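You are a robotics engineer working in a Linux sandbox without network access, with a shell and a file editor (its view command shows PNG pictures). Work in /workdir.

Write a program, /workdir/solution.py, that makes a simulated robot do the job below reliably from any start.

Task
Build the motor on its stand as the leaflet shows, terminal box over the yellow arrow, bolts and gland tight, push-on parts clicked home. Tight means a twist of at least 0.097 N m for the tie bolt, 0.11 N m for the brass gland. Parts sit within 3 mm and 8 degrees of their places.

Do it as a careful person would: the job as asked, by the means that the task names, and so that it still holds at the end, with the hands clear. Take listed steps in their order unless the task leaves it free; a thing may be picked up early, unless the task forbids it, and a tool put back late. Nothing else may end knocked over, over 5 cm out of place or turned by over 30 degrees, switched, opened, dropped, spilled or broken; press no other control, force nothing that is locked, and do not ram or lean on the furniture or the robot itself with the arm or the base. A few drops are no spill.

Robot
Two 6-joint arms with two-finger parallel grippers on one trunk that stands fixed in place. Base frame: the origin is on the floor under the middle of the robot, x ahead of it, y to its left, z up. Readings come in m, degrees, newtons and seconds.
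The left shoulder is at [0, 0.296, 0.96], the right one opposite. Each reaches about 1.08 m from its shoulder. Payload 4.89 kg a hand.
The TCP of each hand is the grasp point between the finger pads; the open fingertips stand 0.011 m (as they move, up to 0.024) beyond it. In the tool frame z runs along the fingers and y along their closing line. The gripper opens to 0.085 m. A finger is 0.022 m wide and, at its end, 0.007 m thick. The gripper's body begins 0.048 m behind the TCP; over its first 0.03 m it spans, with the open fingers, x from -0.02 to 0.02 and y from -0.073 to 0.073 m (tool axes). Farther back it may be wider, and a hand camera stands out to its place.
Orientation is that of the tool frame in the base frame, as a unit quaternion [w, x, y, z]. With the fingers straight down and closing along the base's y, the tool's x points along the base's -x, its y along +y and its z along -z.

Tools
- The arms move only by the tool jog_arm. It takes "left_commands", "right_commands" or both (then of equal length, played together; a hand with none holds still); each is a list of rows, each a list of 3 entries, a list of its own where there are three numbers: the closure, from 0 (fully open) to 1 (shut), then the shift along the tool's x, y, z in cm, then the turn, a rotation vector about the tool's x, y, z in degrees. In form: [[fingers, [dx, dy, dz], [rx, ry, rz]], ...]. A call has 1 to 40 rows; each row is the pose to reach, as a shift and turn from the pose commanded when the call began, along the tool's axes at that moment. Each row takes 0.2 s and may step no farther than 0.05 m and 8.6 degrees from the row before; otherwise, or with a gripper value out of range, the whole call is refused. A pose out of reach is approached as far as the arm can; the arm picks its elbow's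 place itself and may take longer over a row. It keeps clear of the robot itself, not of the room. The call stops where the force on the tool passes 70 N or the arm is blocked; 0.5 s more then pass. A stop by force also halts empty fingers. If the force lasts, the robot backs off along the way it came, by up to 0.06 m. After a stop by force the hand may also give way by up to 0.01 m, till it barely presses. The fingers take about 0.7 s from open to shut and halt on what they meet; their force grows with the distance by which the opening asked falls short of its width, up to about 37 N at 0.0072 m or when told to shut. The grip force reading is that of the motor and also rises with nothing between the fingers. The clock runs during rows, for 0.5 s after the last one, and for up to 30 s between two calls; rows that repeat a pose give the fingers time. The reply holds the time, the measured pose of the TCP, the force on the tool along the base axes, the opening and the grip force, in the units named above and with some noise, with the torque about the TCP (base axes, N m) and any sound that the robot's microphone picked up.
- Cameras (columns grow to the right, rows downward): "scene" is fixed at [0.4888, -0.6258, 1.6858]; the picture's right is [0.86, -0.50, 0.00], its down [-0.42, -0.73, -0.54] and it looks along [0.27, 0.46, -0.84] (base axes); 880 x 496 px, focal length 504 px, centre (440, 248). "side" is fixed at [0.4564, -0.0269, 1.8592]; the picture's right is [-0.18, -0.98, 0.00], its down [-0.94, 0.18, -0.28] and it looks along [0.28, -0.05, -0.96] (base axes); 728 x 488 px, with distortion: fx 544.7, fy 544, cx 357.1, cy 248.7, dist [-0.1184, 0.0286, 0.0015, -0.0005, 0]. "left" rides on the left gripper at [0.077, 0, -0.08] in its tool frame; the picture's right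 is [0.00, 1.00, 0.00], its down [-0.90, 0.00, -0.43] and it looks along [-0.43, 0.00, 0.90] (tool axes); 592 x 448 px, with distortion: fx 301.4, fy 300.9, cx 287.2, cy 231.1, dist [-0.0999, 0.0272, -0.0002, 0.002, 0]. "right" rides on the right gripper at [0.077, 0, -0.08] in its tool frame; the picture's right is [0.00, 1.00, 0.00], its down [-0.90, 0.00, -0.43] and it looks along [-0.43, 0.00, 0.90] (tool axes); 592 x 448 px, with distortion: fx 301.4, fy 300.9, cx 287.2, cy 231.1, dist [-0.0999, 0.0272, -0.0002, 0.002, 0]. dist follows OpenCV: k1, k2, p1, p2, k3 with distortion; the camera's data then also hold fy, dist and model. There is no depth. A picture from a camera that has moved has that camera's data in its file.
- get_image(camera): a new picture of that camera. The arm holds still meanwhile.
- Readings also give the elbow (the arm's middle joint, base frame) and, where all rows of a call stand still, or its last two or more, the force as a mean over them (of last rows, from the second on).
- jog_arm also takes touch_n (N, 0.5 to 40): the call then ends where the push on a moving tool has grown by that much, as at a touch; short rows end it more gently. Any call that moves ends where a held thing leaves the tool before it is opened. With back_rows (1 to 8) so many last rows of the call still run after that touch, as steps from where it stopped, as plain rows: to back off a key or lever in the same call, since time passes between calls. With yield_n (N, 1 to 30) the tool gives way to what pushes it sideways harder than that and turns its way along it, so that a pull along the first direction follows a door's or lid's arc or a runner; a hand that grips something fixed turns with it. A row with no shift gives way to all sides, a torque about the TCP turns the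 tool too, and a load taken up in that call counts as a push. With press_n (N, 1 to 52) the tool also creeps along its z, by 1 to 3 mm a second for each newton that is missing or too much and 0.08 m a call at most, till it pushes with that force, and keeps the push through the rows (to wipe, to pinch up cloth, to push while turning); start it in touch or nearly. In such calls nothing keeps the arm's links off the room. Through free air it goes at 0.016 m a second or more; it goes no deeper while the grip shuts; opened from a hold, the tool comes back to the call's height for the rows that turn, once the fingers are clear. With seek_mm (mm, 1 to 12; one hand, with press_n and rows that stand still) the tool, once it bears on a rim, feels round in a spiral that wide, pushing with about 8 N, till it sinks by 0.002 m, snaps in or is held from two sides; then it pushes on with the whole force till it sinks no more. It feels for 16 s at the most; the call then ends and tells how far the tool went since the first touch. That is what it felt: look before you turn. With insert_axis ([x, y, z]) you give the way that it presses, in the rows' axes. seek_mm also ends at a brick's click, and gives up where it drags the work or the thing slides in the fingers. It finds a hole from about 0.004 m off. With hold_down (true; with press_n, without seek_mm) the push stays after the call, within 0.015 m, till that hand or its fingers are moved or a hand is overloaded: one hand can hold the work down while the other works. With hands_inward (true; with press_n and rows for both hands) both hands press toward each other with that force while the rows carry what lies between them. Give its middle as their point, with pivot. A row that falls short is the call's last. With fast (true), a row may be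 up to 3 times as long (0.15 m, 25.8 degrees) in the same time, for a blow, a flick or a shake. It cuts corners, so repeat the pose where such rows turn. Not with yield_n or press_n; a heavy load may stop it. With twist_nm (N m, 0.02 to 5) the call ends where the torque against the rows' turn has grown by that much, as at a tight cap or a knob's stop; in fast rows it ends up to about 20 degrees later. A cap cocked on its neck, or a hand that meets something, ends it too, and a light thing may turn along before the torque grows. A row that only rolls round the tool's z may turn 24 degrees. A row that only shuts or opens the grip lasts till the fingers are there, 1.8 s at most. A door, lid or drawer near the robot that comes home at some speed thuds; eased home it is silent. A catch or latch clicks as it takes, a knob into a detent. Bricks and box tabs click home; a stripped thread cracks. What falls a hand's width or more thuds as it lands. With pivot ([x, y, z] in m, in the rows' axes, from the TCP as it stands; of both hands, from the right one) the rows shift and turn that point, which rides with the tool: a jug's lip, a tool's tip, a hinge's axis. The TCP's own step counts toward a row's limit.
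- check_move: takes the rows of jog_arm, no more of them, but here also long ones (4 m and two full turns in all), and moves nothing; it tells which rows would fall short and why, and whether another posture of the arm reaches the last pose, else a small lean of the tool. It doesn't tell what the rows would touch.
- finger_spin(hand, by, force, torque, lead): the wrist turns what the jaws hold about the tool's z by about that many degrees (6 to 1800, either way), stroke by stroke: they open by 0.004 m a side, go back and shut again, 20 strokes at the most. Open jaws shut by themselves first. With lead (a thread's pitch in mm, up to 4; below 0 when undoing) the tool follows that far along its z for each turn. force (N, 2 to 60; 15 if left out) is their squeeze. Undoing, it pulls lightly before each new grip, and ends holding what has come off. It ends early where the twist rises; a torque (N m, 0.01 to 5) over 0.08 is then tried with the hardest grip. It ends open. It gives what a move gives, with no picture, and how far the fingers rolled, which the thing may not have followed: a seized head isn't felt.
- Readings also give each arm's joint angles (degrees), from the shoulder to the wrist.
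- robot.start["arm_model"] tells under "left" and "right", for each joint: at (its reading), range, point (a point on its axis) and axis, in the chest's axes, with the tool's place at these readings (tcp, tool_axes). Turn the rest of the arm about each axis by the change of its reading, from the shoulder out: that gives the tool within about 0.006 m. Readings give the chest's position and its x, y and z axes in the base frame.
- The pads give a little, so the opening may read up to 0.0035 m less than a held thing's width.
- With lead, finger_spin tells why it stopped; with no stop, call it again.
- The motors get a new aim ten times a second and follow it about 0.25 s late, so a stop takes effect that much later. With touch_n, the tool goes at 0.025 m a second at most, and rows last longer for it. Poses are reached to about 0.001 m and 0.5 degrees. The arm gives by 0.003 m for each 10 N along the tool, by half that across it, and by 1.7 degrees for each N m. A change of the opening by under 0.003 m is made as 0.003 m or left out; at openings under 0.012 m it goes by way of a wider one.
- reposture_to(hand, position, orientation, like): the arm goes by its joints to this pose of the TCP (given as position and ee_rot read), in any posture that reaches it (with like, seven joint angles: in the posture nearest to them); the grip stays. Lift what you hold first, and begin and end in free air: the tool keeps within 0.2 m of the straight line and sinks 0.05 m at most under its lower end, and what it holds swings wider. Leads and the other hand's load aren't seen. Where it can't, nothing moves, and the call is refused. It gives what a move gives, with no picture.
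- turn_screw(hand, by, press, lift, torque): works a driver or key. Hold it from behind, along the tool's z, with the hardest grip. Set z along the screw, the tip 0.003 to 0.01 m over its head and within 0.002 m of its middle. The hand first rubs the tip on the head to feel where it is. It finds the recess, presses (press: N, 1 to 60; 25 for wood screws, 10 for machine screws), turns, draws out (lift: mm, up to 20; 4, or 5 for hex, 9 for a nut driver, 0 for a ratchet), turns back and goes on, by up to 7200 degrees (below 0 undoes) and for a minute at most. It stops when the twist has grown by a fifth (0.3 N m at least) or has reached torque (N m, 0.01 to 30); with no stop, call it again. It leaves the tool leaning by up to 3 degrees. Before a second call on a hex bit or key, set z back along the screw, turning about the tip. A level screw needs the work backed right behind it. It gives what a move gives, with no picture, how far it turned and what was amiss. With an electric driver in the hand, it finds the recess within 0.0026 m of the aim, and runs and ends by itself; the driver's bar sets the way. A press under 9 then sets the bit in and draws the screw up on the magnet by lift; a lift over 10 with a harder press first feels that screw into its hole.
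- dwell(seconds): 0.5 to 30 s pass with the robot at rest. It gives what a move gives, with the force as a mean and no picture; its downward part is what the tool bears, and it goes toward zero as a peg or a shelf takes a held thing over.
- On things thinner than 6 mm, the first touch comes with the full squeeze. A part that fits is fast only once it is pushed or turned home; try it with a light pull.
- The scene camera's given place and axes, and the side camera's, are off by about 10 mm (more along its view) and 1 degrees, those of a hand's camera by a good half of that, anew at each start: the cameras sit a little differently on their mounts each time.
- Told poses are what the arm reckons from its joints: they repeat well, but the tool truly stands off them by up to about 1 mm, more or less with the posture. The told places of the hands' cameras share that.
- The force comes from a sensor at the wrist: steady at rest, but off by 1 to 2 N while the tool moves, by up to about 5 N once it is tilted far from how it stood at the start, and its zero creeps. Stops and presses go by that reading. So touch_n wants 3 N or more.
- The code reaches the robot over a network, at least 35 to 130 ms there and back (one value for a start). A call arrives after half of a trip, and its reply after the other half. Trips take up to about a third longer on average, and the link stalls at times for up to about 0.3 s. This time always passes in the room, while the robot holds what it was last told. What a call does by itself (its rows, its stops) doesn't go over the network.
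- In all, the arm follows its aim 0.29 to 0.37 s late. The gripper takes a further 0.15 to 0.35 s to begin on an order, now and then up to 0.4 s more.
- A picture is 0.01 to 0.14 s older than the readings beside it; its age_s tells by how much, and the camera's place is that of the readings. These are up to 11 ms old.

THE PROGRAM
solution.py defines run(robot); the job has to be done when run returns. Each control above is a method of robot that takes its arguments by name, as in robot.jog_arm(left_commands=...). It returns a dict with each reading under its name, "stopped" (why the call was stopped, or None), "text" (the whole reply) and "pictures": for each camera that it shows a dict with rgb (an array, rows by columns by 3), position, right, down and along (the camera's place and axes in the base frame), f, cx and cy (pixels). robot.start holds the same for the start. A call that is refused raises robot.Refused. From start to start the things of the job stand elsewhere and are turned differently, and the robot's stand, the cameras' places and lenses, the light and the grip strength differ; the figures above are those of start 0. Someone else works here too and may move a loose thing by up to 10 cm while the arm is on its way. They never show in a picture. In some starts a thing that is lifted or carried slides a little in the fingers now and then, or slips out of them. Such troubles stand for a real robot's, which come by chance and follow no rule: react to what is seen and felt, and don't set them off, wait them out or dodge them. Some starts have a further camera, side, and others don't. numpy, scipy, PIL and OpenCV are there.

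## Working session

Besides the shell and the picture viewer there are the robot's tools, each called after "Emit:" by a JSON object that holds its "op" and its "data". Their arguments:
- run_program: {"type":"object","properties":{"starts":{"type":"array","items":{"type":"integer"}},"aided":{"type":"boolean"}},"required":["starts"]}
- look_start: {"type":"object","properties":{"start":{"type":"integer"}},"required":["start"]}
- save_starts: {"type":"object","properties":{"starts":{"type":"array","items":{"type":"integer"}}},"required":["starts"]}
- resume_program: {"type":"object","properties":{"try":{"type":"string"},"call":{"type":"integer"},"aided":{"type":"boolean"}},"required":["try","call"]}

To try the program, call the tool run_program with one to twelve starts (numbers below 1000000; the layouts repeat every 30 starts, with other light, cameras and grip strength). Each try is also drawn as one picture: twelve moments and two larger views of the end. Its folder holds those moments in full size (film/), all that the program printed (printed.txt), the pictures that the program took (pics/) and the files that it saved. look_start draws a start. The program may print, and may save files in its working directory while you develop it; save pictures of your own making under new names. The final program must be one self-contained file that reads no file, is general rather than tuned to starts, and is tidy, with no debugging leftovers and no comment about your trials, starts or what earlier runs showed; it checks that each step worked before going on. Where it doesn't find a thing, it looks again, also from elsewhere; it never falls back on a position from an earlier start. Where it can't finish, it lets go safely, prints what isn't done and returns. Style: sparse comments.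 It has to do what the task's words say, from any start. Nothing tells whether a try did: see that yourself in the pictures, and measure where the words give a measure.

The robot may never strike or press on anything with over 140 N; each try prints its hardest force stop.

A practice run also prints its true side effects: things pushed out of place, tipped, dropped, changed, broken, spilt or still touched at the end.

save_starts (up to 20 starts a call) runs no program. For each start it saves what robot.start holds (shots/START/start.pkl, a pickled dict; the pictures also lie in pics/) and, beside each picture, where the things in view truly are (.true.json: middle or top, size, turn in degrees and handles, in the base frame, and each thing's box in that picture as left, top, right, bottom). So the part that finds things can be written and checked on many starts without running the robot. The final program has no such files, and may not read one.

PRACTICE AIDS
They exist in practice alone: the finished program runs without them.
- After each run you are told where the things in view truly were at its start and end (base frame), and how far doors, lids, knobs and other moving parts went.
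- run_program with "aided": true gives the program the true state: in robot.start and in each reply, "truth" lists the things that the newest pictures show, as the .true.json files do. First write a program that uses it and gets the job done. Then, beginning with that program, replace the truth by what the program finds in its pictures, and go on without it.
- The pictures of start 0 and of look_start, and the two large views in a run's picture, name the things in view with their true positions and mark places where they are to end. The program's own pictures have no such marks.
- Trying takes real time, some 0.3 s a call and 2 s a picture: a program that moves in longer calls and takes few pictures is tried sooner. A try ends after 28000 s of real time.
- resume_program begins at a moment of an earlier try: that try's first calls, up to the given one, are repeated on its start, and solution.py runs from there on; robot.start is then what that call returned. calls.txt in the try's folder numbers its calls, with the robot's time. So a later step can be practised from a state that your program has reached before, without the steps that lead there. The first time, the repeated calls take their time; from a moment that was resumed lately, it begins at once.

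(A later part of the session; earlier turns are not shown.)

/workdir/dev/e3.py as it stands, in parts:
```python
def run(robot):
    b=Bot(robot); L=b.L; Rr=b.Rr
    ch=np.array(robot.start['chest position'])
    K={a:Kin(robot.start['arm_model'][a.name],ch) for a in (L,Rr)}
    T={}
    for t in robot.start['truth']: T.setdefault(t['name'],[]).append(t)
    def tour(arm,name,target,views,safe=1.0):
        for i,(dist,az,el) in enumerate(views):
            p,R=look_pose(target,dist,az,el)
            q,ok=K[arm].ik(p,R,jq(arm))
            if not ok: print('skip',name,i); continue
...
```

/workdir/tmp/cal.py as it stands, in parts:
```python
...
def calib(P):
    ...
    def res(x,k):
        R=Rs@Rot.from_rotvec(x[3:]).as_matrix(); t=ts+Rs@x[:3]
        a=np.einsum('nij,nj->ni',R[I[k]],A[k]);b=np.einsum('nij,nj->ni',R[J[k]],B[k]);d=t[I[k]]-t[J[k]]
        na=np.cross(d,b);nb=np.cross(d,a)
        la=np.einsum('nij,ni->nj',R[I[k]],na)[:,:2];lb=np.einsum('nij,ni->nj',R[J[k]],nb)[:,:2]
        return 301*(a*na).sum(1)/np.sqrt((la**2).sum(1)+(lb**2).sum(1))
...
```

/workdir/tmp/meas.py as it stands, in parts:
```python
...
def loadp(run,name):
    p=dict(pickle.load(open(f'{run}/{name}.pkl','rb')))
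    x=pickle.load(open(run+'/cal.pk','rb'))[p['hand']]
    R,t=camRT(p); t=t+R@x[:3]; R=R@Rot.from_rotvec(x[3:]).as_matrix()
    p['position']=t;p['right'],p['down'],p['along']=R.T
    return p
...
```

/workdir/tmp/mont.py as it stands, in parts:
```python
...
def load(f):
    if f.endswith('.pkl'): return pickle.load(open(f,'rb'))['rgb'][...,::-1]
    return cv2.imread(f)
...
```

View /workdir/tmp/a.png

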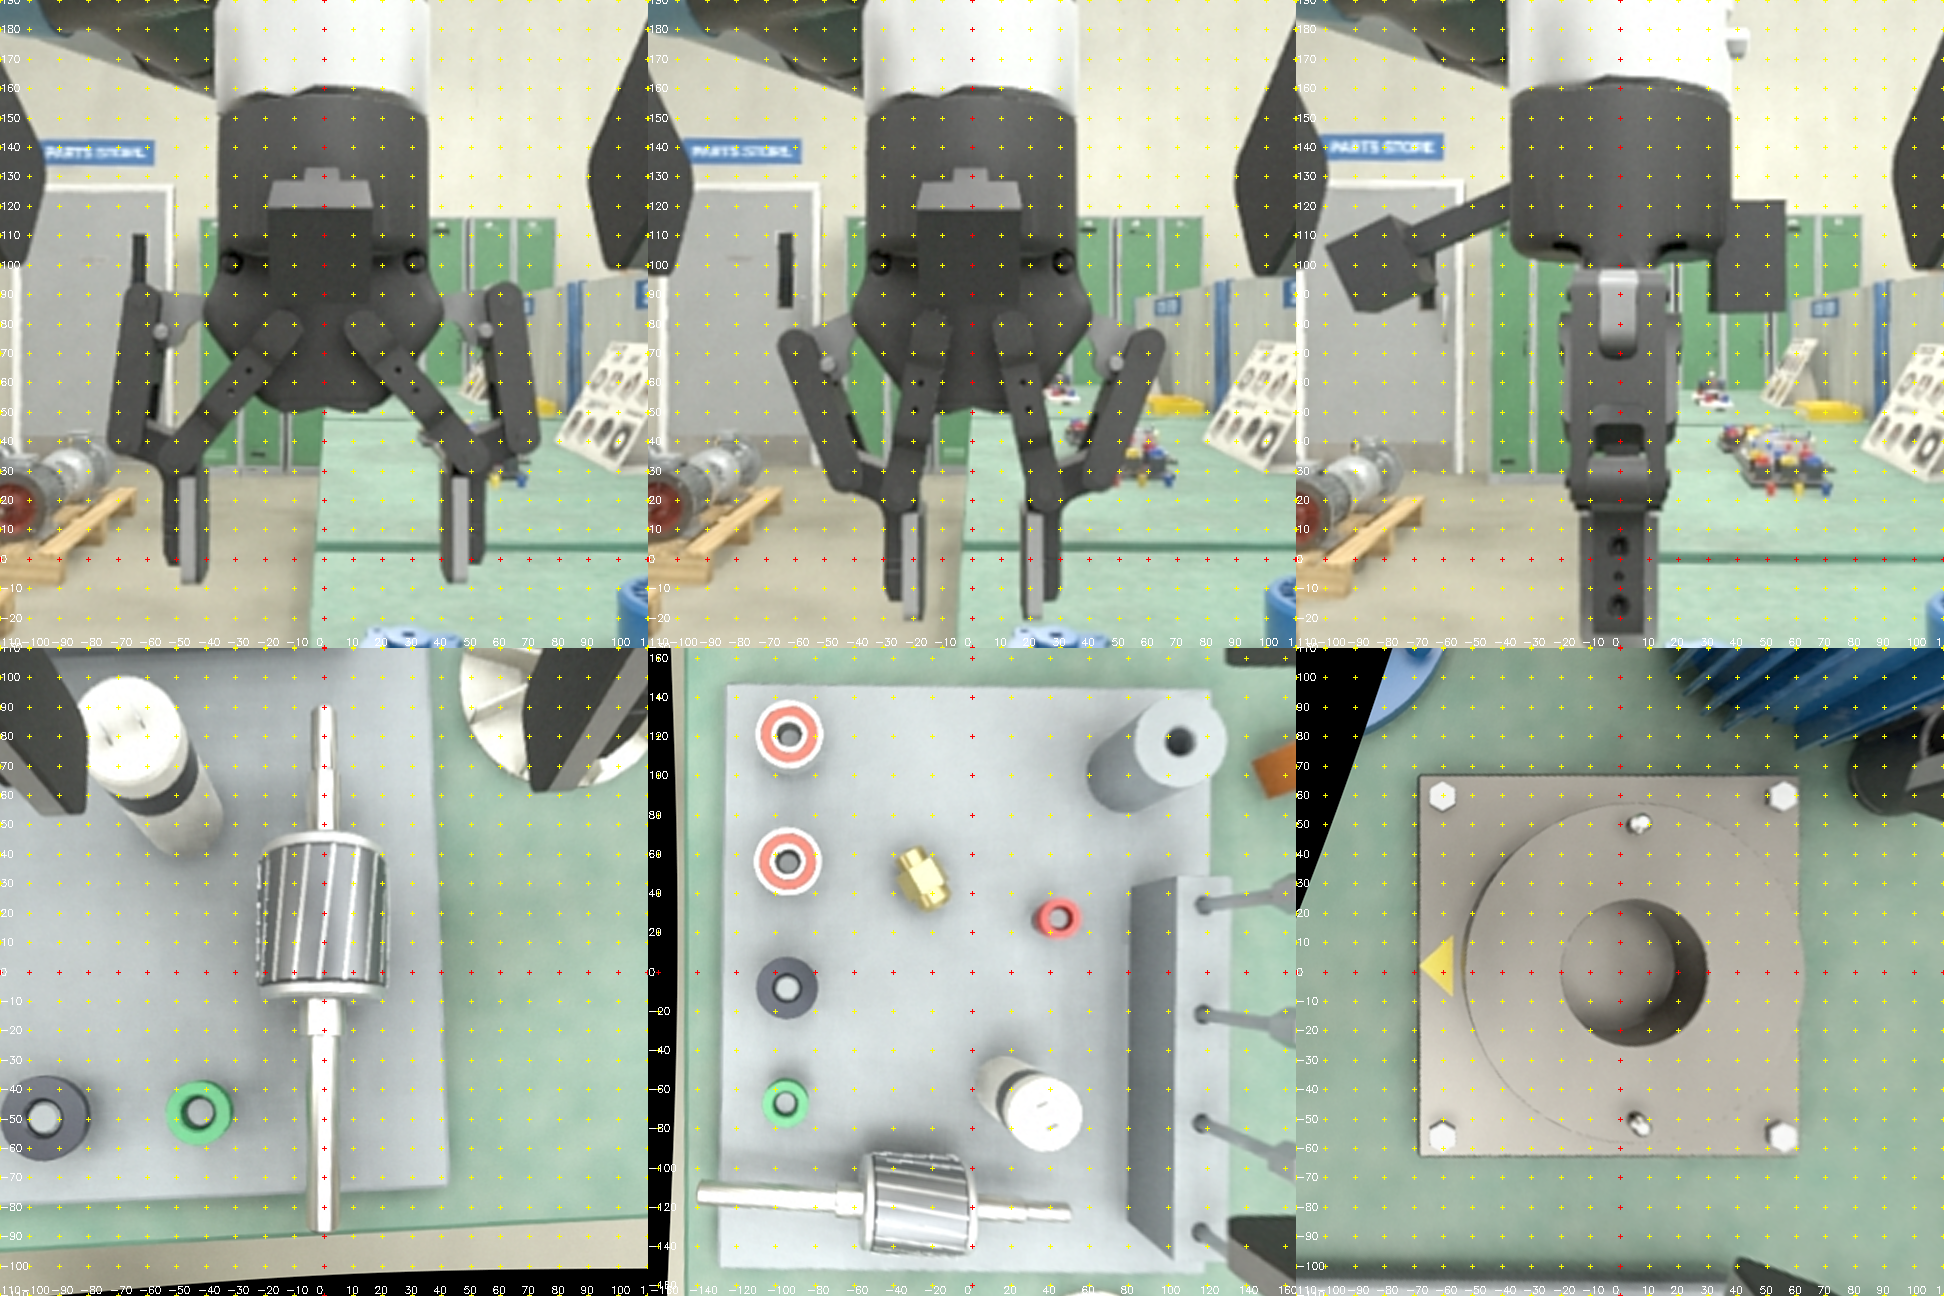

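```bash
cd /workdir; mkdir -p src; python3 - <<'E'
import pickle,glob,numpy as np
from scipy.spatial.transform import Rotation as Rot
np.set_printoptions(precision=5,suppress=True)
M=[];Rr=[]
for f in glob.glob('runs/00[45]*/*.pkl'):
    p=pickle.load(open(f,'rb'))
    R=np.array([p['right'],p['down'],p['along']]).T
    M.append(p['tR'].T@(p['position']-p['tp'])); Rr.append(p['tR'].T@R)
print(np.mean(M,0),np.std(M,0)); print(np.mean(Rr,0),np.std(Rr,0)); m=np.mean(Rr,0); print(np.degrees(np.arctan2(-m[0,2],m[2,2])))
for s in range(0,30,4):
    d=pickle.load(open(f'shots/{s}/start.pkl','rb'))
    for h in('left','right'):
        p=d['pictures'][h]; q=d[h+'_ee_rot']; R=Rot.from_quat(q[1:]+q[:1]).as_matrix()
        print(s,h,R.T@(p['position']-d[h+'_position']),R.T@p['along'],p['f'],p['cx'],p['cy'],p['dist'])
E
cat > src/00_head.py <<'E'
"""Builds the small motor on its stand in the order of the leaflet."""
import itertools

import cv2
import numpy as np
from scipy.optimize import least_squares
from scipy.spatial.transform import Rotation

MM = 0.001
X, Y, Z = np.eye(3)


class Trouble(Exception):
    """A step did not go as planned."""


# ---------------------------------------------------------------- poses

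def turn(axis, degrees):
    return cv2.Rodrigues(np.asarray(axis, float) * np.radians(degrees))[0]


def frame(position=(0, 0, 0), rotation=None):
    pose = np.eye(4)
    pose[:3, 3] = position
    if rotation is not None:
        pose[:3, :3] = rotation
    return pose


def inverse(pose):
    return frame(-pose[:3, :3].T @ pose[:3, 3], pose[:3, :3].T)


def carry(pose, points):
    return np.asarray(points) @ pose[:3, :3].T + pose[:3, 3]


def shifted(pose, by):
    return frame(pose[:3, 3] + by, pose[:3, :3])


def nudged(pose, step, pivot):
    """The pose turned by the rotation vector step[3:] about pivot and moved by step[:3]."""
    rotation = cv2.Rodrigues(np.array(step[3:], float))[0]
    return frame(pivot + step[:3] - rotation @ pivot, rotation) @ pose


def rotvec(rotation):
    return Rotation.from_matrix(rotation).as_rotvec()


def between(a, b, share):
    rotation = cv2.Rodrigues(share * rotvec(b[:3, :3] @ a[:3, :3].T))[0] @ a[:3, :3]
    return frame(a[:3, 3] + share * (b[:3, 3] - a[:3, 3]), rotation)


def apart(a, b):
    """Distance and angle (degrees) between two poses."""
    return norm(a[:3, 3] - b[:3, 3]), np.degrees(norm(rotvec(a[:3, :3].T @ b[:3, :3])))


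def norm(v):
    return np.linalg.norm(v, axis=-1)


def unit(v):
    v = np.asarray(v, float)
    return v / np.maximum(norm(v), 1e-12)[..., None]


def angle(a, b):
    return np.degrees(np.arccos(np.clip(unit(a) @ unit(b), -1, 1)))


def heading(v):
    return np.degrees(np.arctan2(v[1], v[0]))


def wrapped(degrees, period=360):
    return (degrees + period / 2) % period - period / 2


def polar(radius, degrees):
    return radius * np.array([np.cos(np.radians(degrees)), np.sin(np.radians(degrees))])

E
cat > src/10_solids.py <<'E'

# ---------------------------------------------------------------- solids (given in mm)

SKIN = 0.4 * MM


def segment(a, b):
    """Points and tangents along a straight edge, each standing for about 2 mm of it."""
    a, b = np.array(a, float), np.array(b, float)
    count = max(1, round(norm(b - a) / 2))
    points = a + (np.arange(count)[:, None] + 0.5) / count * (b - a)
    return np.hstack([points * MM, np.tile(unit(b - a), (count, 1))])


def outline(corners, z):
    return np.vstack([segment((*a, z), (*b, z)) for a, b in zip(corners, np.roll(corners, -1, 0))])


def circle(radius, z, at=(0, 0)):
    a = np.linspace(0, 2 * np.pi, max(12, round(np.pi * radius)), endpoint=False)
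    c, s = np.cos(a), np.sin(a)
    return np.c_[(at[0] + radius * c) * MM, (at[1] + radius * s) * MM, 0 * a + z * MM, -s, c, 0 * a]


def rectangle(x0, x1, y0, y1):
    return np.array([(x0, y0), (x1, y0), (x1, y1), (x0, y1)], float)


def hexagon(flats, at=(0, 0)):
    return np.array([polar(flats / np.sqrt(3), 60 * k) for k in range(6)]) + at


def turned(corners, degrees):
    return np.asarray(corners, float) @ turn(Z, degrees)[:2, :2].T


def slab(start, step, low, high):
    step = np.where(np.abs(step) < 1e-9, 1e-9, step)
    a, b = (low - start) / step, (high - start) / step
    return np.maximum(np.minimum(a, b), 0), np.minimum(np.maximum(a, b), 1)


def corner_distance(side, end):
    return np.hypot(np.maximum(side, 0), np.maximum(end, 0)) + np.minimum(np.maximum(side, end), 0)


class Round:
    """A cylinder or tube along z. Of its edges, 't' is the top, 'b' the bottom, 'i' the bore, 's' the sides."""

    def __init__(self, radius, z0, z1, bore=0, at=(0, 0), edges='tbis', paint=None):
        self.radius, self.z0, self.z1, self.bore = radius * MM, z0 * MM, z1 * MM, bore * MM
        self.at, self.paint = np.array(at) * MM, paint
        rims = (('t', radius, z1), ('b', radius, z0), ('i', bore, z1))
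        self.lines = [circle(r, z, at) for key, r, z in rims if key in edges and r]
        self.side = segment((0, 0, z0), (0, 0, z1)) if 's' in edges else None

    def contours(self, eye):
        towards = eye[:2] - self.at
        if self.side is None or norm(towards) < 1.05 * self.radius:
            return []
        half = np.degrees(np.arccos(self.radius / norm(towards)))
        return [self.side + np.r_[self.at + polar(self.radius, heading(towards) + sign * half), 0, 0, 0, 0]
                for sign in (-1, 1)]

    def distance(self, points):
        rho = np.hypot(points[..., 0] - self.at[0], points[..., 1] - self.at[1])
        side = np.maximum(rho - self.radius, self.bore - rho) if self.bore else rho - self.radius
        return corner_distance(side, np.maximum(self.z0 - points[..., 2], points[..., 2] - self.z1))

    def hides(self, eye, points):
        step, start = points - eye, eye[:2] - self.at
        a = step[:, 0] ** 2 + step[:, 1] ** 2 + 1e-12
        middle = -(step[:, :2] @ start) / a

        def half(radius):
            return np.sqrt(np.maximum(middle ** 2 - (start @ start - radius ** 2) / a, 0))

        enter, leave = slab(eye[2], step[:, 2], self.z0 + SKIN, self.z1 - SKIN)
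        outer = half(self.radius - SKIN)
        enter, leave = np.maximum(enter, middle - outer), np.minimum(leave, middle + outer)
        if not self.bore:
            return enter < leave
        inner = half(self.bore + SKIN)
        return (enter < leave) & ((enter < middle - inner) | (leave > middle + inner))

    def surface(self, spacing):
        """Points with outward normals."""
        rows = []
        heights = np.linspace(self.z0, self.z1, int((self.z1 - self.z0) / spacing) + 2)
        radii = np.linspace(self.bore, self.radius, int((self.radius - self.bore) / spacing) + 2)
        rings = [(self.radius, z, 1, 0) for z in heights]
        rings += [(r, z, 0, up) for r in (radii[1:] + radii[:-1]) / 2 for z, up in ((self.z0, -1), (self.z1, 1))]
        for r, z, out, up in rings:
            a = np.linspace(0, 2 * np.pi, max(6, int(2 * np.pi * r / spacing)), endpoint=False)
            c, s = np.cos(a), np.sin(a)
            rows.append(np.c_[self.at[0] + r * c, self.at[1] + r * s, 0 * a + z, out * c, out * s, 0 * a + up])
        return np.vstack(rows)


class Prism:
    """A convex outline (anticlockwise) raised along z; edges as for Round."""

    def __init__(self, corners, z0, z1, edges='tbs', paint=None):
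        corners = np.array(corners, float)
        self.corners, self.z0, self.z1, self.paint = corners * MM, z0 * MM, z1 * MM, paint
        along = unit(np.roll(corners, -1, 0) - corners)
        self.normals = np.c_[along[:, 1], -along[:, 0]]
        self.offsets = (self.normals * self.corners).sum(1)
        self.lines = [outline(corners, z) for key, z in (('t', z1), ('b', z0)) if key in edges]
        if 's' in edges:
            self.lines += [segment((*c, z0), (*c, z1)) for c in corners]

    def contours(self, eye):
        return []

    def distance(self, points):
        side = (points[..., :2] @ self.normals.T - self.offsets).max(-1)
        return corner_distance(side, np.maximum(self.z0 - points[..., 2], points[..., 2] - self.z1))

    def hides(self, eye, points):
        step = points - eye
        enter, leave = slab(eye[2], step[:, 2], self.z0 + SKIN, self.z1 - SKIN)
        a, b = slab(self.normals @ eye[:2], step[:, :2] @ self.normals.T, -10.0, self.offsets - SKIN)
        return np.maximum(enter, a.max(1)) < np.minimum(leave, b.min(1))

    def surface(self, spacing):
        rows = []
        heights = np.linspace(self.z0, self.z1, int((self.z1 - self.z0) / spacing) + 2)
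        for a, b, normal in zip(self.corners, np.roll(self.corners, -1, 0), self.normals):
            for share in np.linspace(0, 1, int(norm(b - a) / spacing) + 1, endpoint=False):
                rows += [(*(a + share * (b - a)), z, *normal, 0) for z in heights]
        low, high = self.corners.min(0), self.corners.max(0)
        grid = [np.linspace(a, b, int((b - a) / spacing) + 3)[1:-1] for a, b in zip(low, high)]
        for point in itertools.product(*grid):
            if (self.normals @ point < self.offsets).all():
                rows += [(*point, self.z0, 0, 0, -1), (*point, self.z1, 0, 0, 1)]
        return np.array(rows)


class Shape:
    """Solids and further visible lines of one rigid thing."""

    def __init__(self, solids, lines=(), spacing=4 * MM):
        self.solids = solids
        self.lines = [line for solid in solids for line in solid.lines] + list(lines)
        skins = [solid.surface(spacing) for solid in solids]
        paints = np.concatenate([[solid.paint] * len(skin) for solid, skin in zip(solids, skins)])
        skin = np.vstack(skins)
        outside = self.distance(skin[:, :3] + 0.5 * MM * skin[:, 3:]) > -0.1 * MM
        self.points, self.normals, self.paints = skin[outside, :3], skin[outside, 3:], paints[outside]
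        self.middle = (self.points.min(0) + self.points.max(0)) / 2
        self.reach = norm(self.points - self.middle).max()

    def distance(self, points):
        return np.min([solid.distance(points) for solid in self.solids], 0)

    def hides(self, eye, points):
        return np.any([solid.hides(eye, points) for solid in self.solids], 0)

    def edges(self, eye):
        return self.lines + [line for solid in self.solids for line in solid.contours(eye)]

E
cat > src/20_parts.py <<'E'

# ---------------------------------------------------------------- the parts, each upright with its foot at z = 0

QUARTERS = (0, 90, 180, 270)
EARS = [polar(50, 45 + a) for a in QUARTERS]
BOX, BOSS, CUP = (0, -80), (36, -80), (-75, 0)
RACK = [(91, 33 - 48 * k) for k in range(4)]
PEGS = {'bearing': (-94, 112), 'second bearing': (-94, 52), 'washer': (-94, -8), 'seal': (-94, -63), 'collar': (35, 30)}
HOLDER = (75, 105)


def stator_shape():
    fins = [a + b for a in QUARTERS for b in (-28, -17, -5.6, 5.6, 17, 28)]
    comb = [(41, -21), (47.5, -25.5), (53.5, -6), (53.5, 6), (47.5, 25.5), (41, 21)]
    rim = np.vstack([circle(43, 80), circle(39.6, 80)])
    rim = rim[np.abs(wrapped(np.degrees(np.arctan2(rim[:, 1], rim[:, 0])) - 45, 90)) > 6]
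    lines = [rim]
    lines += [np.vstack([segment((*polar(44, a), 77), (*polar(53.5, a), 77)) for a in fins])]
    lines += [circle(32.5, 76), outline(rectangle(-16.5, 16.5, -11.5, 11.5) + BOX, 48)]
    solids = [Round(43, 0, 80, 39.6, edges='', paint='blue'), Round(39.6, 10, 66, 23, edges=''),
              Round(33, 66, 76, 26, edges='', paint='orange'),
              Prism(rectangle(-22, 22, -18, 18) + BOX, 0, 42, paint='blue'),
              Prism(rectangle(-19, 19, -15, 15) + BOX, 42, 48, edges='t', paint='blue'),
              Round(11.5, 0, 48, 7.5, BOSS, paint='blue'), Round(18, 0, 32, 15.5, CUP, paint='dark')]
    solids += [Prism(turned(comb, a), 3, 77, edges='', paint='blue') for a in QUARTERS]
    return Shape(solids, lines)


def shield_shape():
    ear = [(38, -14), (58, -6), (58, 6), (38, 14)]
    edge = [(43, -13), (58, -6), (58, 6), (43, 13)] + [polar(45, a) for a in (30, 45, 60)]
    solids = [Round(45, 0, 11, edges='', paint='blue'), Round(21, 11, 26, 6.5, edges='tis', paint='blue')]
    solids += [Prism(turned(ear, 45 + a), 0, 11, edges='', paint='blue') for a in QUARTERS]
    lines = [outline(np.vstack([turned(edge, 45 + a) for a in QUARTERS]), 11)]
    return Shape(solids, lines + [circle(4, 11, at) for at in EARS])


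def fan_shape():
    return Shape([Round(40, 0, 2, edges='t', paint='white'), Round(12, 2, 28, 5.5, edges='tis', paint='white'),
                  Round(40, 2, 13, edges='')])


def ring_shape(radius, height, bore, paint, lines=()):
    return Shape([Round(radius, 0, height, bore, paint=paint)], lines, 2.5 * MM)


SHAPES = {
    'stand': Shape(
        [Prism(rectangle(-75, 75, -75, 75), 0, 10, edges='t'), Round(58, 10, 35, 25, edges='tis')]
        + [Round(3.2, 35, 42, at=(x, 0), edges='s') for x in (-50, 50)]
        + [Round(5, 10, 14, at=(x, y), edges='t') for x in (-65, 65) for y in (-65, 65)],
        [outline(np.array([(0, -74), (11, -62), (-11, -62)]), 10)], 8 * MM),
    'tray': Shape(
        [Prism(rectangle(-125, 120, -150, 145), 0, 10, edges='t'), Round(20, 10, 55, 6, HOLDER),
         Prism(rectangle(79, 103, -127, 49), 10, 50)]
        + [Round(6, 10, 22, at=at, edges='') for at in PEGS.values()],
        [circle(3.5, 50, at) for at in RACK], 8 * MM),
    'flange': Shape(
        [Round(60, 0, 8, edges='t', paint='blue'), Round(21, 8, 20, 16.5, edges='tis', paint='blue'),
         Round(39.5, 8, 12, 36.5, edges='ti', paint='blue')]
        + [Round(5.5, 8, 16, 3, at, edges='ts', paint='blue') for at in EARS],
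        [circle(4, 8, polar(50, a)) for a in QUARTERS] + [circle(8, 12)]),
    'bearing': ring_shape(16, 10, 5.5, 'steel', [circle(13.5, 10), circle(8, 10)]),
    'stator': stator_shape(),
    'rotor': Shape([Round(4, 0, 20, edges='bs'), Round(5, 20, 42, edges='s'), Round(22, 42, 96),
                    Round(6, 96, 108, edges='s'), Round(5, 108, 175, edges='ts')]),
    'washer': ring_shape(15, 4, 6, 'dark'),
    'shield': shield_shape(),
    'bolt': Shape([Round(2.7, 0, 85, edges='bs'), Prism(hexagon(13), 85, 99)], (), 3 * MM),
    'capacitor': Shape([Round(15, 0, 30, edges='tbs', paint='white'), Round(15, 30, 42, edges='s', paint='dark'),
                        Round(15, 42, 50, paint='white'), Prism(rectangle(-6, 6, -2.5, 2.5), 50, 56, edges='')]),
    'block': Shape([Prism(rectangle(-16, 16, -11, 11), 0, 33, paint='orange')],
                   [circle(2.5, 34, (x, y)) for x in (-10, 0, 10) for y in (-5, 5)], 3 * MM),
    'gland': Shape([Round(7, 0, 9, edges='bs', paint='brass'), Prism(hexagon(20), 9, 21, paint='brass'),
                    Round(9, 21, 27, edges='s', paint='brass'), Round(6, 27, 31, edges='t', paint='brass')], (), 2.5 * MM),
    'lid': Shape([Prism(rectangle(-22, 22, -18, 18), 0, 22, paint='dark')], (), 3 * MM),
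    'seal': ring_shape(11, 8, 6, 'green'),
    'fan': fan_shape(),
    'collar': ring_shape(10, 8, 6, 'red'),
    'cowl': Shape([Round(66, 0, 64, edges='tbs', paint='blue'), Round(60, 64, 70, edges='t', paint='blue'),
                   Round(18, 70, 88, edges='ts', paint='blue')], (), 6 * MM),
}

E
cat > src/30_vision.py <<'E'

# ---------------------------------------------------------------- the hand

MOUNT = frame((0.077, 0, -0.08), np.c_[Y, turn(Y, -25.4) @ -X, turn(Y, -25.4) @ Z])
SIDEWAYS = frame(rotation=np.c_[Y, Z, X])


def tip_depth(opening):
    """How far the fingertips stand beyond the TCP."""
    return (np.sqrt(57.15 ** 2 - (opening / MM / 2 - 4.9) ** 2) - 43.04 + 10.5) * MM


def hand_shape(opening, cache={}):
    """Outlines in the tool's (y, z), raised along its x: its pose is tool @ SIDEWAYS."""
    width = round(opening / MM, 1)
    if width not in cache:
        y, z = width / 2, tip_depth(opening) / MM
        finger = [(rectangle(y, y + 7, z - 37, z), 11), (rectangle(y + 7, y + 12.5, z - 37, z - 6.5), 8),
                  ([(y + 1, z - 37), (6, -72), (20, -76), (y + 14, z - 37)], 19),
                  ([(y + 10, z - 37), (y / 4 + 46, 1.3 * z - 104), (y / 4 + 60, 1.3 * z - 102), (y + 30, z - 43)], 15)]
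        solids = []
        for corners, half in finger:
            corners = np.array(corners, float)
            solids += [Prism(corners, -half, half, edges=''), Prism(corners[::-1] * (-1, 1), -half, half, edges='')]
        solids += [Prism([(-42, -100), (42, -100), (42, -78), (22, -48), (-22, -48), (-42, -78)], -20, 20, edges=''),
                   Prism(rectangle(-34, 34, -190, -99), -38, 38, edges=''),
                   Prism(rectangle(-16, 16, -122, -82), -58, -30, edges=''),
                   Prism(rectangle(-17, 17, -118, -80), 62, 101, edges='')]
        cache[width] = Shape(solids, (), 6 * MM)
    return cache[width]


# ---------------------------------------------------------------- pictures

class View:
    """One picture. A hand's camera is placed by its tool's pose and the hand's present calibration."""

    def __init__(self, picture, hand=None, opening=None):
        self.rgb, self.hand, self.opening = picture['rgb'], hand, opening
        self.focal = np.array([picture['f'], picture.get('fy', picture['f'])])
        self.centre = np.array([picture['cx'], picture['cy']])
        self.dist = np.array(picture.get('dist', np.zeros(5)), float)
        axes = Rotation.from_matrix(np.c_[picture['right'], picture['down'], picture['along']]).as_matrix()
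        self.told = frame(picture['position'], axes)
        self.tool = self.told @ inverse(MOUNT)
        smooth = cv2.GaussianBlur(np.sqrt(self.rgb.astype(np.float32) + 6) * 20, (0, 0), 0.6)
        gx, gy = (cv2.Scharr(smooth, -1, *d, scale=1 / 32) for d in ((1, 0), (0, 1)))
        self.tensor = np.dstack([(gx * gx).mean(2), (gx * gy).mean(2), (gy * gy).mean(2)])

    @property
    def pose(self):
        return self.told @ self.hand.eye if self.hand else self.told

    def project(self, points):
        local = carry(inverse(self.pose), points)
        depth = np.maximum(local[..., 2], 1e-3)
        x, y = np.clip(local[..., 0] / depth, -3, 3), np.clip(local[..., 1] / depth, -3, 3)
        k1, k2, p1, p2, _ = self.dist
        r2 = x * x + y * y
        scale = 1 + r2 * (k1 + k2 * r2)
        bent = x * scale + 2 * p1 * x * y + p2 * (r2 + 2 * x * x), y * scale + p1 * (r2 + 2 * y * y) + 2 * p2 * x * y
        return np.stack(bent, -1) * self.focal + self.centre

    def directions(self, pixels):
        """Rays in the camera's own axes, with z = 1."""
        seen = ((np.asarray(pixels, float) - self.centre) / self.focal).reshape(-1, 1, 2)
        flat = cv2.undistortPoints(seen, np.eye(3), self.dist).reshape(-1, 2)
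        return np.c_[flat, np.ones(len(flat))]

    def on_level(self, pixels, z):
        rays, eye = self.directions(pixels) @ self.pose[:3, :3].T, self.pose[:3, 3]
        return eye + rays * ((z - eye[2]) / np.minimum(rays[:, 2], -1e-3))[:, None]

    def inside(self, pixels, margin=3):
        size = np.array(self.rgb.shape[1::-1])
        return ((pixels > margin) & (pixels < size - 1 - margin)).all(-1)

    def sees(self, points, others=()):
        """Which points are in the picture, hidden neither by the fingers nor by others: (shape, pose) each."""
        eye = self.pose[:3, 3]
        seen = self.inside(self.project(points))
        if self.hand:
            back = inverse(self.tool @ SIDEWAYS)
            for solid in hand_shape(self.opening).solids[:8]:
                seen &= ~solid.hides(carry(back, eye), carry(back, points))
        for shape, pose in others:
            way, offset = points - eye, carry(pose, shape.middle) - eye
            share = np.clip(way @ offset / (way * way).sum(1), 0, 1)
            near = seen & (norm(way * share[:, None] - offset) < shape.reach)
            if near.any():
                back = inverse(pose)
                seen[near] = ~shape.hides(carry(back, eye), carry(back, points[near]))
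        return seen

    def sample(self, image, pixels):
        flat = pixels.astype(np.float32).reshape(-1, 2)
        padded = np.pad(flat, ((0, -len(flat) % 1024 + 1024), (0, 0))).reshape(-1, 1024, 2)
        values = cv2.remap(image, padded, None, cv2.INTER_LINEAR)
        return values.reshape(-1, *image.shape[2:])[:len(flat)].reshape(*pixels.shape[:-1], *image.shape[2:])

    def edge_strength(self, pixels, normals):
        """Contrast across a line, less the contrast along it."""
        xx, xy, yy = np.moveaxis(self.sample(self.tensor, pixels), -1, 0)
        across = xx * normals[..., 0] ** 2 + 2 * xy * normals[..., 0] * normals[..., 1] + yy * normals[..., 1] ** 2
        along = xx + yy - across
        return np.maximum(np.sqrt(np.maximum(across, 0)) - 0.7 * np.sqrt(np.maximum(along, 0)), 0)


def edge_marks(shape, pose, view, others=()):
    """Visible edge points: place, pixel, normal in the picture, pixels per metre along that normal, weight."""
    eye = carry(inverse(pose), view.pose[:3, 3])
    marks = np.vstack(shape.edges(eye))
    marks = marks[~shape.hides(eye, marks[:, :3])]
    marks = marks[view.sees(carry(pose, marks[:, :3]), others)]
    points = carry(pose, marks[:, :3])
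    pixels = view.project(points)
    slopes = np.stack([view.project(points + 1e-4 * axis) - pixels for axis in (X, Y, Z)], -1) / 1e-4
    along = np.einsum('nij,nj->ni', slopes, marks[:, 3:] @ pose[:3, :3].T)
    normals = unit(along[:, ::-1] * (1, -1))
    return points, pixels, normals, np.einsum('nij,ni->nj', slopes, normals), np.minimum(norm(along) * MM, 2)


def fit(shape, pose, views, spread, others=(), search=True, riding=None):
    """Lays a shape's edges on the pictures. spread: how far the pose may be off in x, y, z (mm) and about them
    (degrees). With riding, a tool's pose, the thing moves with the hand. Returns the pose and the share of edges met."""
    spread = np.maximum(np.array(spread, float) * np.repeat([MM, np.pi / 180], 3), 1e-7)
    random, moved, met = np.random.default_rng(0), np.zeros(6), 0.0
    for scale in ((1, 0.4, 0.15) if search else ()) + (0, 0, 0):
        pivot = carry(pose, shape.middle)
        marks = [edge_marks(shape, pose, view, others) for view in views]
        points, _, _, slopes, weights = (np.concatenate(column) for column in zip(*marks))
        if weights.sum() < 8:
            return pose, 0.0
        rows = np.c_[slopes, np.cross(points - pivot, slopes)]
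        span = int(np.clip(np.percentile(norm(rows * spread), 90) * scale * 1.5 + 3, 3, 45))
        offsets = np.arange(-span, span + 0.1, 0.5)
        strength = np.vstack([view.edge_strength(pixels[:, None] + offsets[:, None] * normals[:, None], normals[:, None])
                              for view, (_, pixels, normals, _, _) in zip(views, marks)])
        if scale:
            step = best_step(rows, strength, weights, spread * scale, random)
        else:
            step, met = settle_step(rows, strength, weights, offsets, spread, moved)
        pose, moved = nudged(pose, step, pivot), moved + step
    return pose, met


def best_step(rows, strength, weights, spread, random):
    keep = slice(None, None, len(rows) // 400 + 1)
    rows, strength, weights = rows[keep], strength[keep], weights[keep]
    merit, size = strength / (strength + 6), strength.shape[1]
    blurs = {}

    def scores(steps, blur):
        if blur not in blurs:
            blurs[blur] = cv2.GaussianBlur(merit, (8 * blur + 1, 1), blur).ravel()
        index = np.clip((2 * steps @ rows.T + size / 2).astype(int), 0, size - 1)
        return blurs[blur][index + size * np.arange(len(rows))] @ weights

    steps = np.vstack([np.zeros(6), random.uniform(-1, 1, (900, 6)) * spread])
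    for width, blur in ((0.15, 1 + size // 30), (0.07, 1 + size // 60), (0.03, 1)):
        best = steps[np.argsort(-scores(steps, blur))[:12]]
        steps = np.vstack([best, np.repeat(best, 35, 0) + random.normal(size=(420, 6)) * width * spread])
    return steps[np.argmax(scores(steps, 1))]


def edge_peaks(strength, offsets):
    """Offset and height of the best edge near each mark."""
    inner = strength[:, 1:-1]
    peaks = (inner >= strength[:, :-2]) & (inner > strength[:, 2:])
    index = np.argmax(peaks * np.sqrt(inner) * np.exp(-offsets[1:-1] ** 2 / 6), 1)
    every = np.arange(len(index))
    a, b, c = (strength[every, index + k] for k in range(3))
    found = peaks[every, index]
    return (offsets[index + 1] + 0.25 * (a - c) / np.minimum(a - 2 * b + c, -1e-6)) * found, b * found


def settle_step(rows, strength, weights, offsets, spread, moved):
    errors, height = edge_peaks(strength, offsets)
    step = np.zeros(6)
    for _ in range(4):
        trust = weights * height / (height + 6) / (1 + ((errors - rows @ step) / 0.7) ** 2) * 0.2
        step = np.linalg.solve((rows.T * trust) @ rows + np.diag(spread ** -2), (rows.T * trust) @ errors - moved / spread ** 2)
    return step, np.average((np.abs(errors - rows @ step) < 1.2) & (height > 2.5), weights=weights)

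E
cat > tmp/lab.py <<'E'
import sys,glob,pickle,time,json,os
for f in sorted(glob.glob('/workdir/src/*.py')):
    if os.path.basename(f)<os.environ.get('UPTO','99'): exec(compile(open(f).read(),f,'exec'))
np.set_printoptions(precision=4,suppress=True,linewidth=160)
TZ=0.725
class H: pass
def oldview(run,name,cache={}):
    p=pickle.load(open(f'{run}/{name}.pkl','rb'))
    h=H(); x=pickle.load(open(run+'/cal.pk','rb'))[p['hand']]; h.eye=frame(x[:3],Rotation.from_rotvec(x[3:]).as_matrix()); h.name=p['hand']
    return View(p,h,p['open'])
def overlay(view,items,scale=3,size=None,others=()):
    allp=[]
    for shape,pose in items:
        allp.append(edge_marks(shape,pose,view,others)[1])
    P=np.vstack(allp)
    if len(P)==0: return np.zeros((size or 50,size or 50,3),np.uint8)
    c=(P.min(0)+P.max(0))/2; h=(P.max(0)-P.min(0)).max()/2+8
    if size: scale=size/(2*h)
    n=int(round(2*h*scale)); M=np.array([[-scale,0,scale*(c[0]+h)],[0,-scale,scale*(c[1]+h)]])
    im=cv2.warpAffine(view.rgb[...,::-1].copy(),M,(n,n),flags=cv2.INTER_CUBIC)
    im=(255*(im/255.)**0.75).astype(np.uint8)
    for P,col in zip(allp,itertools.cycle([(0,0,255),(255,0,255),(0,255,255)])):
        for q in P@M[:,:2].T+M[:,2]: cv2.circle(im,(int(q[0]*8),int(q[1]*8)),7,col,-1,cv2.LINE_AA,3)
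    return im
def sheet(ims,cols,out):
    h=max(i.shape[0] for i in ims);w=max(i.shape[1] for i in ims)
    ims=[np.pad(i,((0,h-i.shape[0]),(0,w-i.shape[1]),(0,0))) for i in ims]
    while len(ims)%cols: ims.append(np.zeros_like(ims[0]))
    cv2.imwrite(out,np.vstack([np.hstack(ims[i:i+cols]) for i in range(0,len(ims),cols)]))
def dims(shape,items,span=5):
    """per line: fitted outward, z, x, y offsets (mm)"""
    out=[]
    lines=list(shape.lines)
    for li,line in enumerate(lines):
        c=(line[:,:3].min(0)+line[:,:3].max(0))/2
        A=[];E=[];W=[]
        for pose,view in items:
            eye=carry(inverse(pose),view.pose[:3,3])
            class S: pass
            s=S(); s.edges=lambda e:[line]; s.hides=shape.hides
            pts,pix,nor,sl,w=edge_marks(s,pose,view)
            if len(pts)<2: continue
            loc=carry(inverse(pose),pts); sl=sl@pose[:3,:3]
            idx=np.argmin(norm(loc[:,None]-line[None,:,:3]),1); t=line[idx,3:]
            outw=np.cross(t,Z)
            off=np.arange(-span,span+.1,0.5)
            e,h=edge_peaks(view.edge_strength(pix[:,None]+off[:,None]*nor[:,None],nor[:,None]),off*0.5); e=e*2
            A.append(np.c_[(sl*outw).sum(1),sl[:,2],sl[:,0],sl[:,1]]*MM);E.append(e);W.append(w*h/(h+6))
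        if not A: continue
        A=np.vstack(A);E=np.concatenate(E);W=np.concatenate(W);x=np.zeros(4)
        for it in range(10):
            t=W/(1+((E-A@x)/0.7)**2); x=np.linalg.solve((A.T*t)@A+np.eye(4)*0.5,(A.T*t)@E)
        if abs(line[0,5])<0.5: print(f'  line {li} c={np.round(c/MM,1)} half={np.round((line[:,:2].max(0)-c[:2])/MM,1)} out {x[0]:+.2f} z {x[1]:+.2f} xy {x[2]:+.2f} {x[3]:+.2f} q {t.sum()/len(t):.2f}')
def up(x,y,z,yaw=0): return frame((x,y,z),turn(Z,yaw))
E
cat > tmp/d1.py <<'E'
exec(open('tmp/lab.py').read())
A='runs/004_start20';B='runs/005_start13'
def V(run,pre): return [oldview(run,os.path.basename(f)[:-4]) for f in sorted(glob.glob(f'{run}/{pre}_*.pkl'))]
def st(x,y,yaw): return up(x,y,TZ,yaw)@frame((0.0205,0.023,0))
jobs={'flange':[(V(A,'flange'),up(0.698,0.207,TZ,166)),(V(B,'flange'),up(0.701,0.248,TZ,109))],
'shield':[(V(A,'shield'),up(0.691,0.425,TZ,-133))],
'stator':[(V(A,'stator'),st(0.87,0.307,95)),(V(B,'stator')[:2],st(0.926,0.236,120))],
'stand':[(V(A,'stand'),up(0.835,0.06,TZ,-90)),(V(B,'stand'),up(0.82,0.1,TZ,-90))],
'cowl':[(V(A,'cowl'),up(1.0,0.48,TZ,-90)),(V(B,'cowl'),up(0.93,0.42,TZ,-90))],
'tray':[(V(B,'tray')+V(B,'cap'),up(0.751,-0.171,TZ,-1))],
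'bearing':[(V(A,'bearing'),up(0.667,-0.166,0.747))],
'washer':[(V(A,'seal'),up(0.67,-0.226,0.747))],
'seal':[(V(A,'seal'),up(0.672,-0.281,0.747))],
'collar':[(V(A,'gland'),up(0.79,-0.18,0.747))],
'capacitor':[(V(A,'cap'),up(0.683,-0.45,TZ,111)),(V(B,'cap'),up(0.766,-0.228,0.735,-66))],
'block':[(V(A,'block')+V(A,'fan')[2:3],up(0.941,-0.373,TZ,9))],
'fan':[(V(A,'fan'),up(0.835,-0.44,TZ))],
'lid':[(V(A,'rotor')+V(A,'holder')+V(A,'bolts'),up(1.015,-0.157,TZ,116))],
'bolt':[(V(A,'bolts')+V(A,'holder'),up(0.855,-0.227,0.735,-88))],
'gland':[(V(A,'gland'),up(0.756,-0.233,0.745,29)@frame(rotation=turn(X,90))@frame((0,0,-0.0155)))],
'rotor':[(V(B,'rotor'),up(0.702,-0.278,0.757,-93)@frame(rotation=turn(X,90))@frame((0,0,-0.0875))),(V(A,'rotor'),up(0.944,-0.059,TZ))],
}
ims=[]
for n in sys.argv[1:]:
    items=[]
    for vs,p0 in jobs[n]:
        t=time.time()
        big=n in('cowl','stand','collar','fan')
        p,q=fit(SHAPES[n],p0,vs,(20,20,0,0,0,3) if big else (3,3,0,0,0,3))
        if big: p,q=fit(SHAPES[n],p,vs,(8,8,0,0,0,3))
        print(n,p[:3,3],heading(p[:3,0]),'d',(p[:3,3]-p0[:3,3])/MM,round(q,2),round(time.time()-t,2))
        items+=[(p,v) for v in vs]
    dims(SHAPES[n],items)
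    k=int(os.environ.get('K',3)); sel=np.linspace(0,len(items)-1,k+1).round().astype(int)[1:]
    ims+=[overlay(items[i][1],[(SHAPES[n],items[i][0])],size=int(os.environ.get('S',480))) for i in sel]
sheet(ims,int(os.environ.get('C',4)),'tmp/a.png')
E
K=4 python3 tmp/d1.py stator stand cowl
```

```text
[ 0.0768  -0.00003 -0.08054] [0.00036 0.00033 0.00046]
[[ 0.00035 -0.90296 -0.42971]
 [ 1.00001  0.00009  0.00064]
 [-0.00052 -0.42972  0.90297]] [[0.00089 0.00047 0.00098]
 [0.00002 0.00091 0.00135]
 [0.00136 0.00098 0.00046]]
25.44916318327445
0 left [ 0.07666 -0.0007  -0.08035] [-0.43061  0.0005   0.90254] 301.4 287.2 231.1 [-0.0999  0.0272 -0.0002  0.002   0.    ]
0 right [ 0.07634 -0.0002  -0.08145] [-0.42969  0.0001   0.90296] 301.4 287.2 231.1 [-0.0999  0.0272 -0.0002  0.002   0.    ]
4 left [ 0.07746  0.00056 -0.08034] [-0.43101 -0.00141  0.90224] 301.4 287.2 231.1 [-0.0999  0.0272 -0.0002  0.002   0.    ]
4 right [ 0.07696 -0.00031 -0.08095] [-0.43051  0.00025  0.90264] 301.4 287.2 231.1 [-0.0999  0.0272 -0.0002  0.002   0.    ]
8 left [ 0.0774  0.     -0.0802] [-0.4303  0.0009  0.9027] 301.4 287.2 231.1 [-0.0999  0.0272 -0.0002  0.002   0.    ]
8 right [ 0.0768  -0.00035 -0.0808 ] [-0.4311   0.00144  0.9024 ] 301.4 287.2 231.1 [-0.0999  0.0272 -0.0002  0.002   0.    ]
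12 left [ 0.0763  0.0003 -0.0803] [-0.4314  0.0001  0.9021] 301.4 287.2 231.1 [-0.0999  0.0272 -0.0002  0.002   0.    ]
12 right [ 0.077   0.0004 -0.0814] [-0.4317  0.0003  0.902 ] 301.4 287.2 231.1 [-0.0999  0.0272 -0.0002  0.002   0.    ]
16 left [ 0.0775  -0.00011 -0.0801 ] [-0.4301  -0.00038  0.9028 ] 301.4 287.2 231.1 [-0.0999  0.0272 -0.0002  0.002   0.    ]
16 right [ 0.078  -0.0003 -0.0805] [-0.4296 -0.0008  0.903 ] 301.4 287.2 231.1 [-0.0999  0.0272 -0.0002  0.002   0.    ]
20 left [ 0.07726  0.00024 -0.08025] [-0.43031  0.00301  0.90274] 301.4 287.2 231.1 [-0.0999  0.0272 -0.0002  0.002   0.    ]
20 right [ 0.0772  0.     -0.0811] [-0.43    0.0019  0.9028] 301.4 287.2 231.1 [-0.0999  0.0272 -0.0002  0.002   0.    ]
24 left [ 0.0773 -0.0001 -0.08  ] [-0.4313 -0.0005  0.9022] 301.4 287.2 231.1 [-0.0999  0.0272 -0.0002  0.002   0.    ]
24 right [ 0.07694 -0.0001  -0.08095] [-0.4301  -0.0005   0.90276] 301.4 287.2 231.1 [-0.0999  0.0272 -0.0002  0.002   0.    ]
28 left [ 0.0762   0.00005 -0.0805 ] [-0.4295  -0.00014  0.9031 ] 301.4 287.2 231.1 [-0.0999  0.0272 -0.0002  0.002   0.    ]
28 right [ 0.077    0.00055 -0.081  ] [-0.4283  -0.00024  0.9036 ] 301.4 287.2 231.1 [-0.0999  0.0272 -0.0002  0.002   0.    ]
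stator [0.8451 0.3247 0.725 ] 96.77177304617643 d [-0.1668 -0.7431 -0.    ] 0.63 0.33
stator [0.8974 0.2401 0.725 ] 121.37605524282729 d [ 1.59   -2.1378 -0.    ] 0.65 0.19
  line 0 c=[  0. -80.  42.] half=[22. 18.] out -0.22 z -0.95 xy +0.50 -0.09 q 0.41
  line 1 c=[  0. -80.   0.] half=[22. 18.] out -1.07 z -0.22 xy -0.10 -0.93 q 0.30
  line 6 c=[  0. -80.  48.] half=[19. 15.] out -0.72 z -1.20 xy -0.06 +0.19 q 0.57
  line 7 c=[ 36. -80.  48.] half=[11.5 11.5] out -0.24 z +1.88 xy +1.45 +0.05 q 0.39
  line 8 c=[ 36. -80.   0.] half=[11.5 11.5] out -0.28 z -1.10 xy +0.64 -1.93 q 0.23
  line 9 c=[ 36. -80.  48.] half=[7.5 7.5] out +0.46 z +1.72 xy +1.39 +0.52 q 0.31
  line 10 c=[-75.   0.  32.] half=[18. 18.] out -1.03 z +1.23 xy -0.01 +1.05 q 0.54
  line 11 c=[-75.   0.   0.] half=[18. 18.] out -0.24 z +4.07 xy +1.15 +1.96 q 0.69
  line 12 c=[-75.   0.  32.] half=[15.5 15.5] out -0.16 z +2.07 xy +0.64 +1.71 q 0.65
  line 13 c=[ 0.  0. 80.] half=[43. 43.] out +0.30 z -0.65 xy -0.13 -0.03 q 0.81
  line 14 c=[ 0.  0. 77.] half=[52.3 52.3] out +0.11 z +0.89 xy -0.25 +0.10 q 0.75
  line 15 c=[ 0.  0. 76.] half=[32.5 32.5] out -0.16 z -0.24 xy -0.15 -0.06 q 1.00
  line 16 c=[  0. -80.  48.] half=[16.5 11.5] out +0.83 z -1.12 xy -1.13 -1.45 q 0.61
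stand [0.819  0.0507 0.725 ] -90.2790305478731 d [-15.9689  -9.3205  -0.    ] 0.53 0.55
stand [0.82   0.0996 0.725 ] -90.05881577888306 d [ 0.0207 -0.3935 -0.    ] 0.74 0.47
  line 0 c=[ 0.  0. 10.] half=[75. 75.] out -1.07 z -0.57 xy +0.03 -0.31 q 0.45
  line 1 c=[ 0.  0. 35.] half=[58. 58.] out -0.29 z -0.65 xy -0.02 +0.28 q 0.59
  line 2 c=[ 0.  0. 35.] half=[25. 25.] out -0.09 z -0.64 xy -0.17 +0.19 q 0.89
  line 3 c=[-65. -65.  14.] half=[5. 5.] out -0.01 z -0.47 xy +0.09 +0.10 q 0.93
  line 4 c=[-65.  65.  14.] half=[5. 5.] out +0.21 z -0.73 xy -0.24 +0.33 q 0.68
  line 5 c=[ 65. -65.  14.] half=[5. 5.] out +0.10 z -0.31 xy -0.17 +0.45 q 0.80
  line 6 c=[65. 65. 14.] half=[5. 5.] out +0.23 z -0.39 xy -0.34 +0.13 q 0.64
  line 7 c=[  0.  -67.6  10. ] half=[10.3  5.6] out +0.55 z +0.13 xy +0.01 +0.94 q 0.93
cowl [0.9937 0.4765 0.725 ] -89.99815070924572 d [-6.3327 -3.4808 -0.    ] 0.26 0.36
cowl [0.9396 0.4287 0.725 ] -90.00223165603272 d [ 9.6128  8.6876 -0.    ] 0.28 0.46
  line 0 c=[ 0.  0. 64.] half=[66. 66.] out -3.99 z +1.57 xy -1.47 -4.19 q 0.29
  line 1 c=[0. 0. 0.] half=[66. 66.] out -4.80 z +0.67 xy -1.96 -5.58 q 0.56
  line 2 c=[ 0.  0. 70.] half=[60. 60.] out -3.79 z +1.66 xy -1.96 -5.27 q 0.41
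  line 3 c=[ 0.  0. 88.] half=[18. 18.] out +0.65 z -1.06 xy -0.31 -0.77 q 0.26
```

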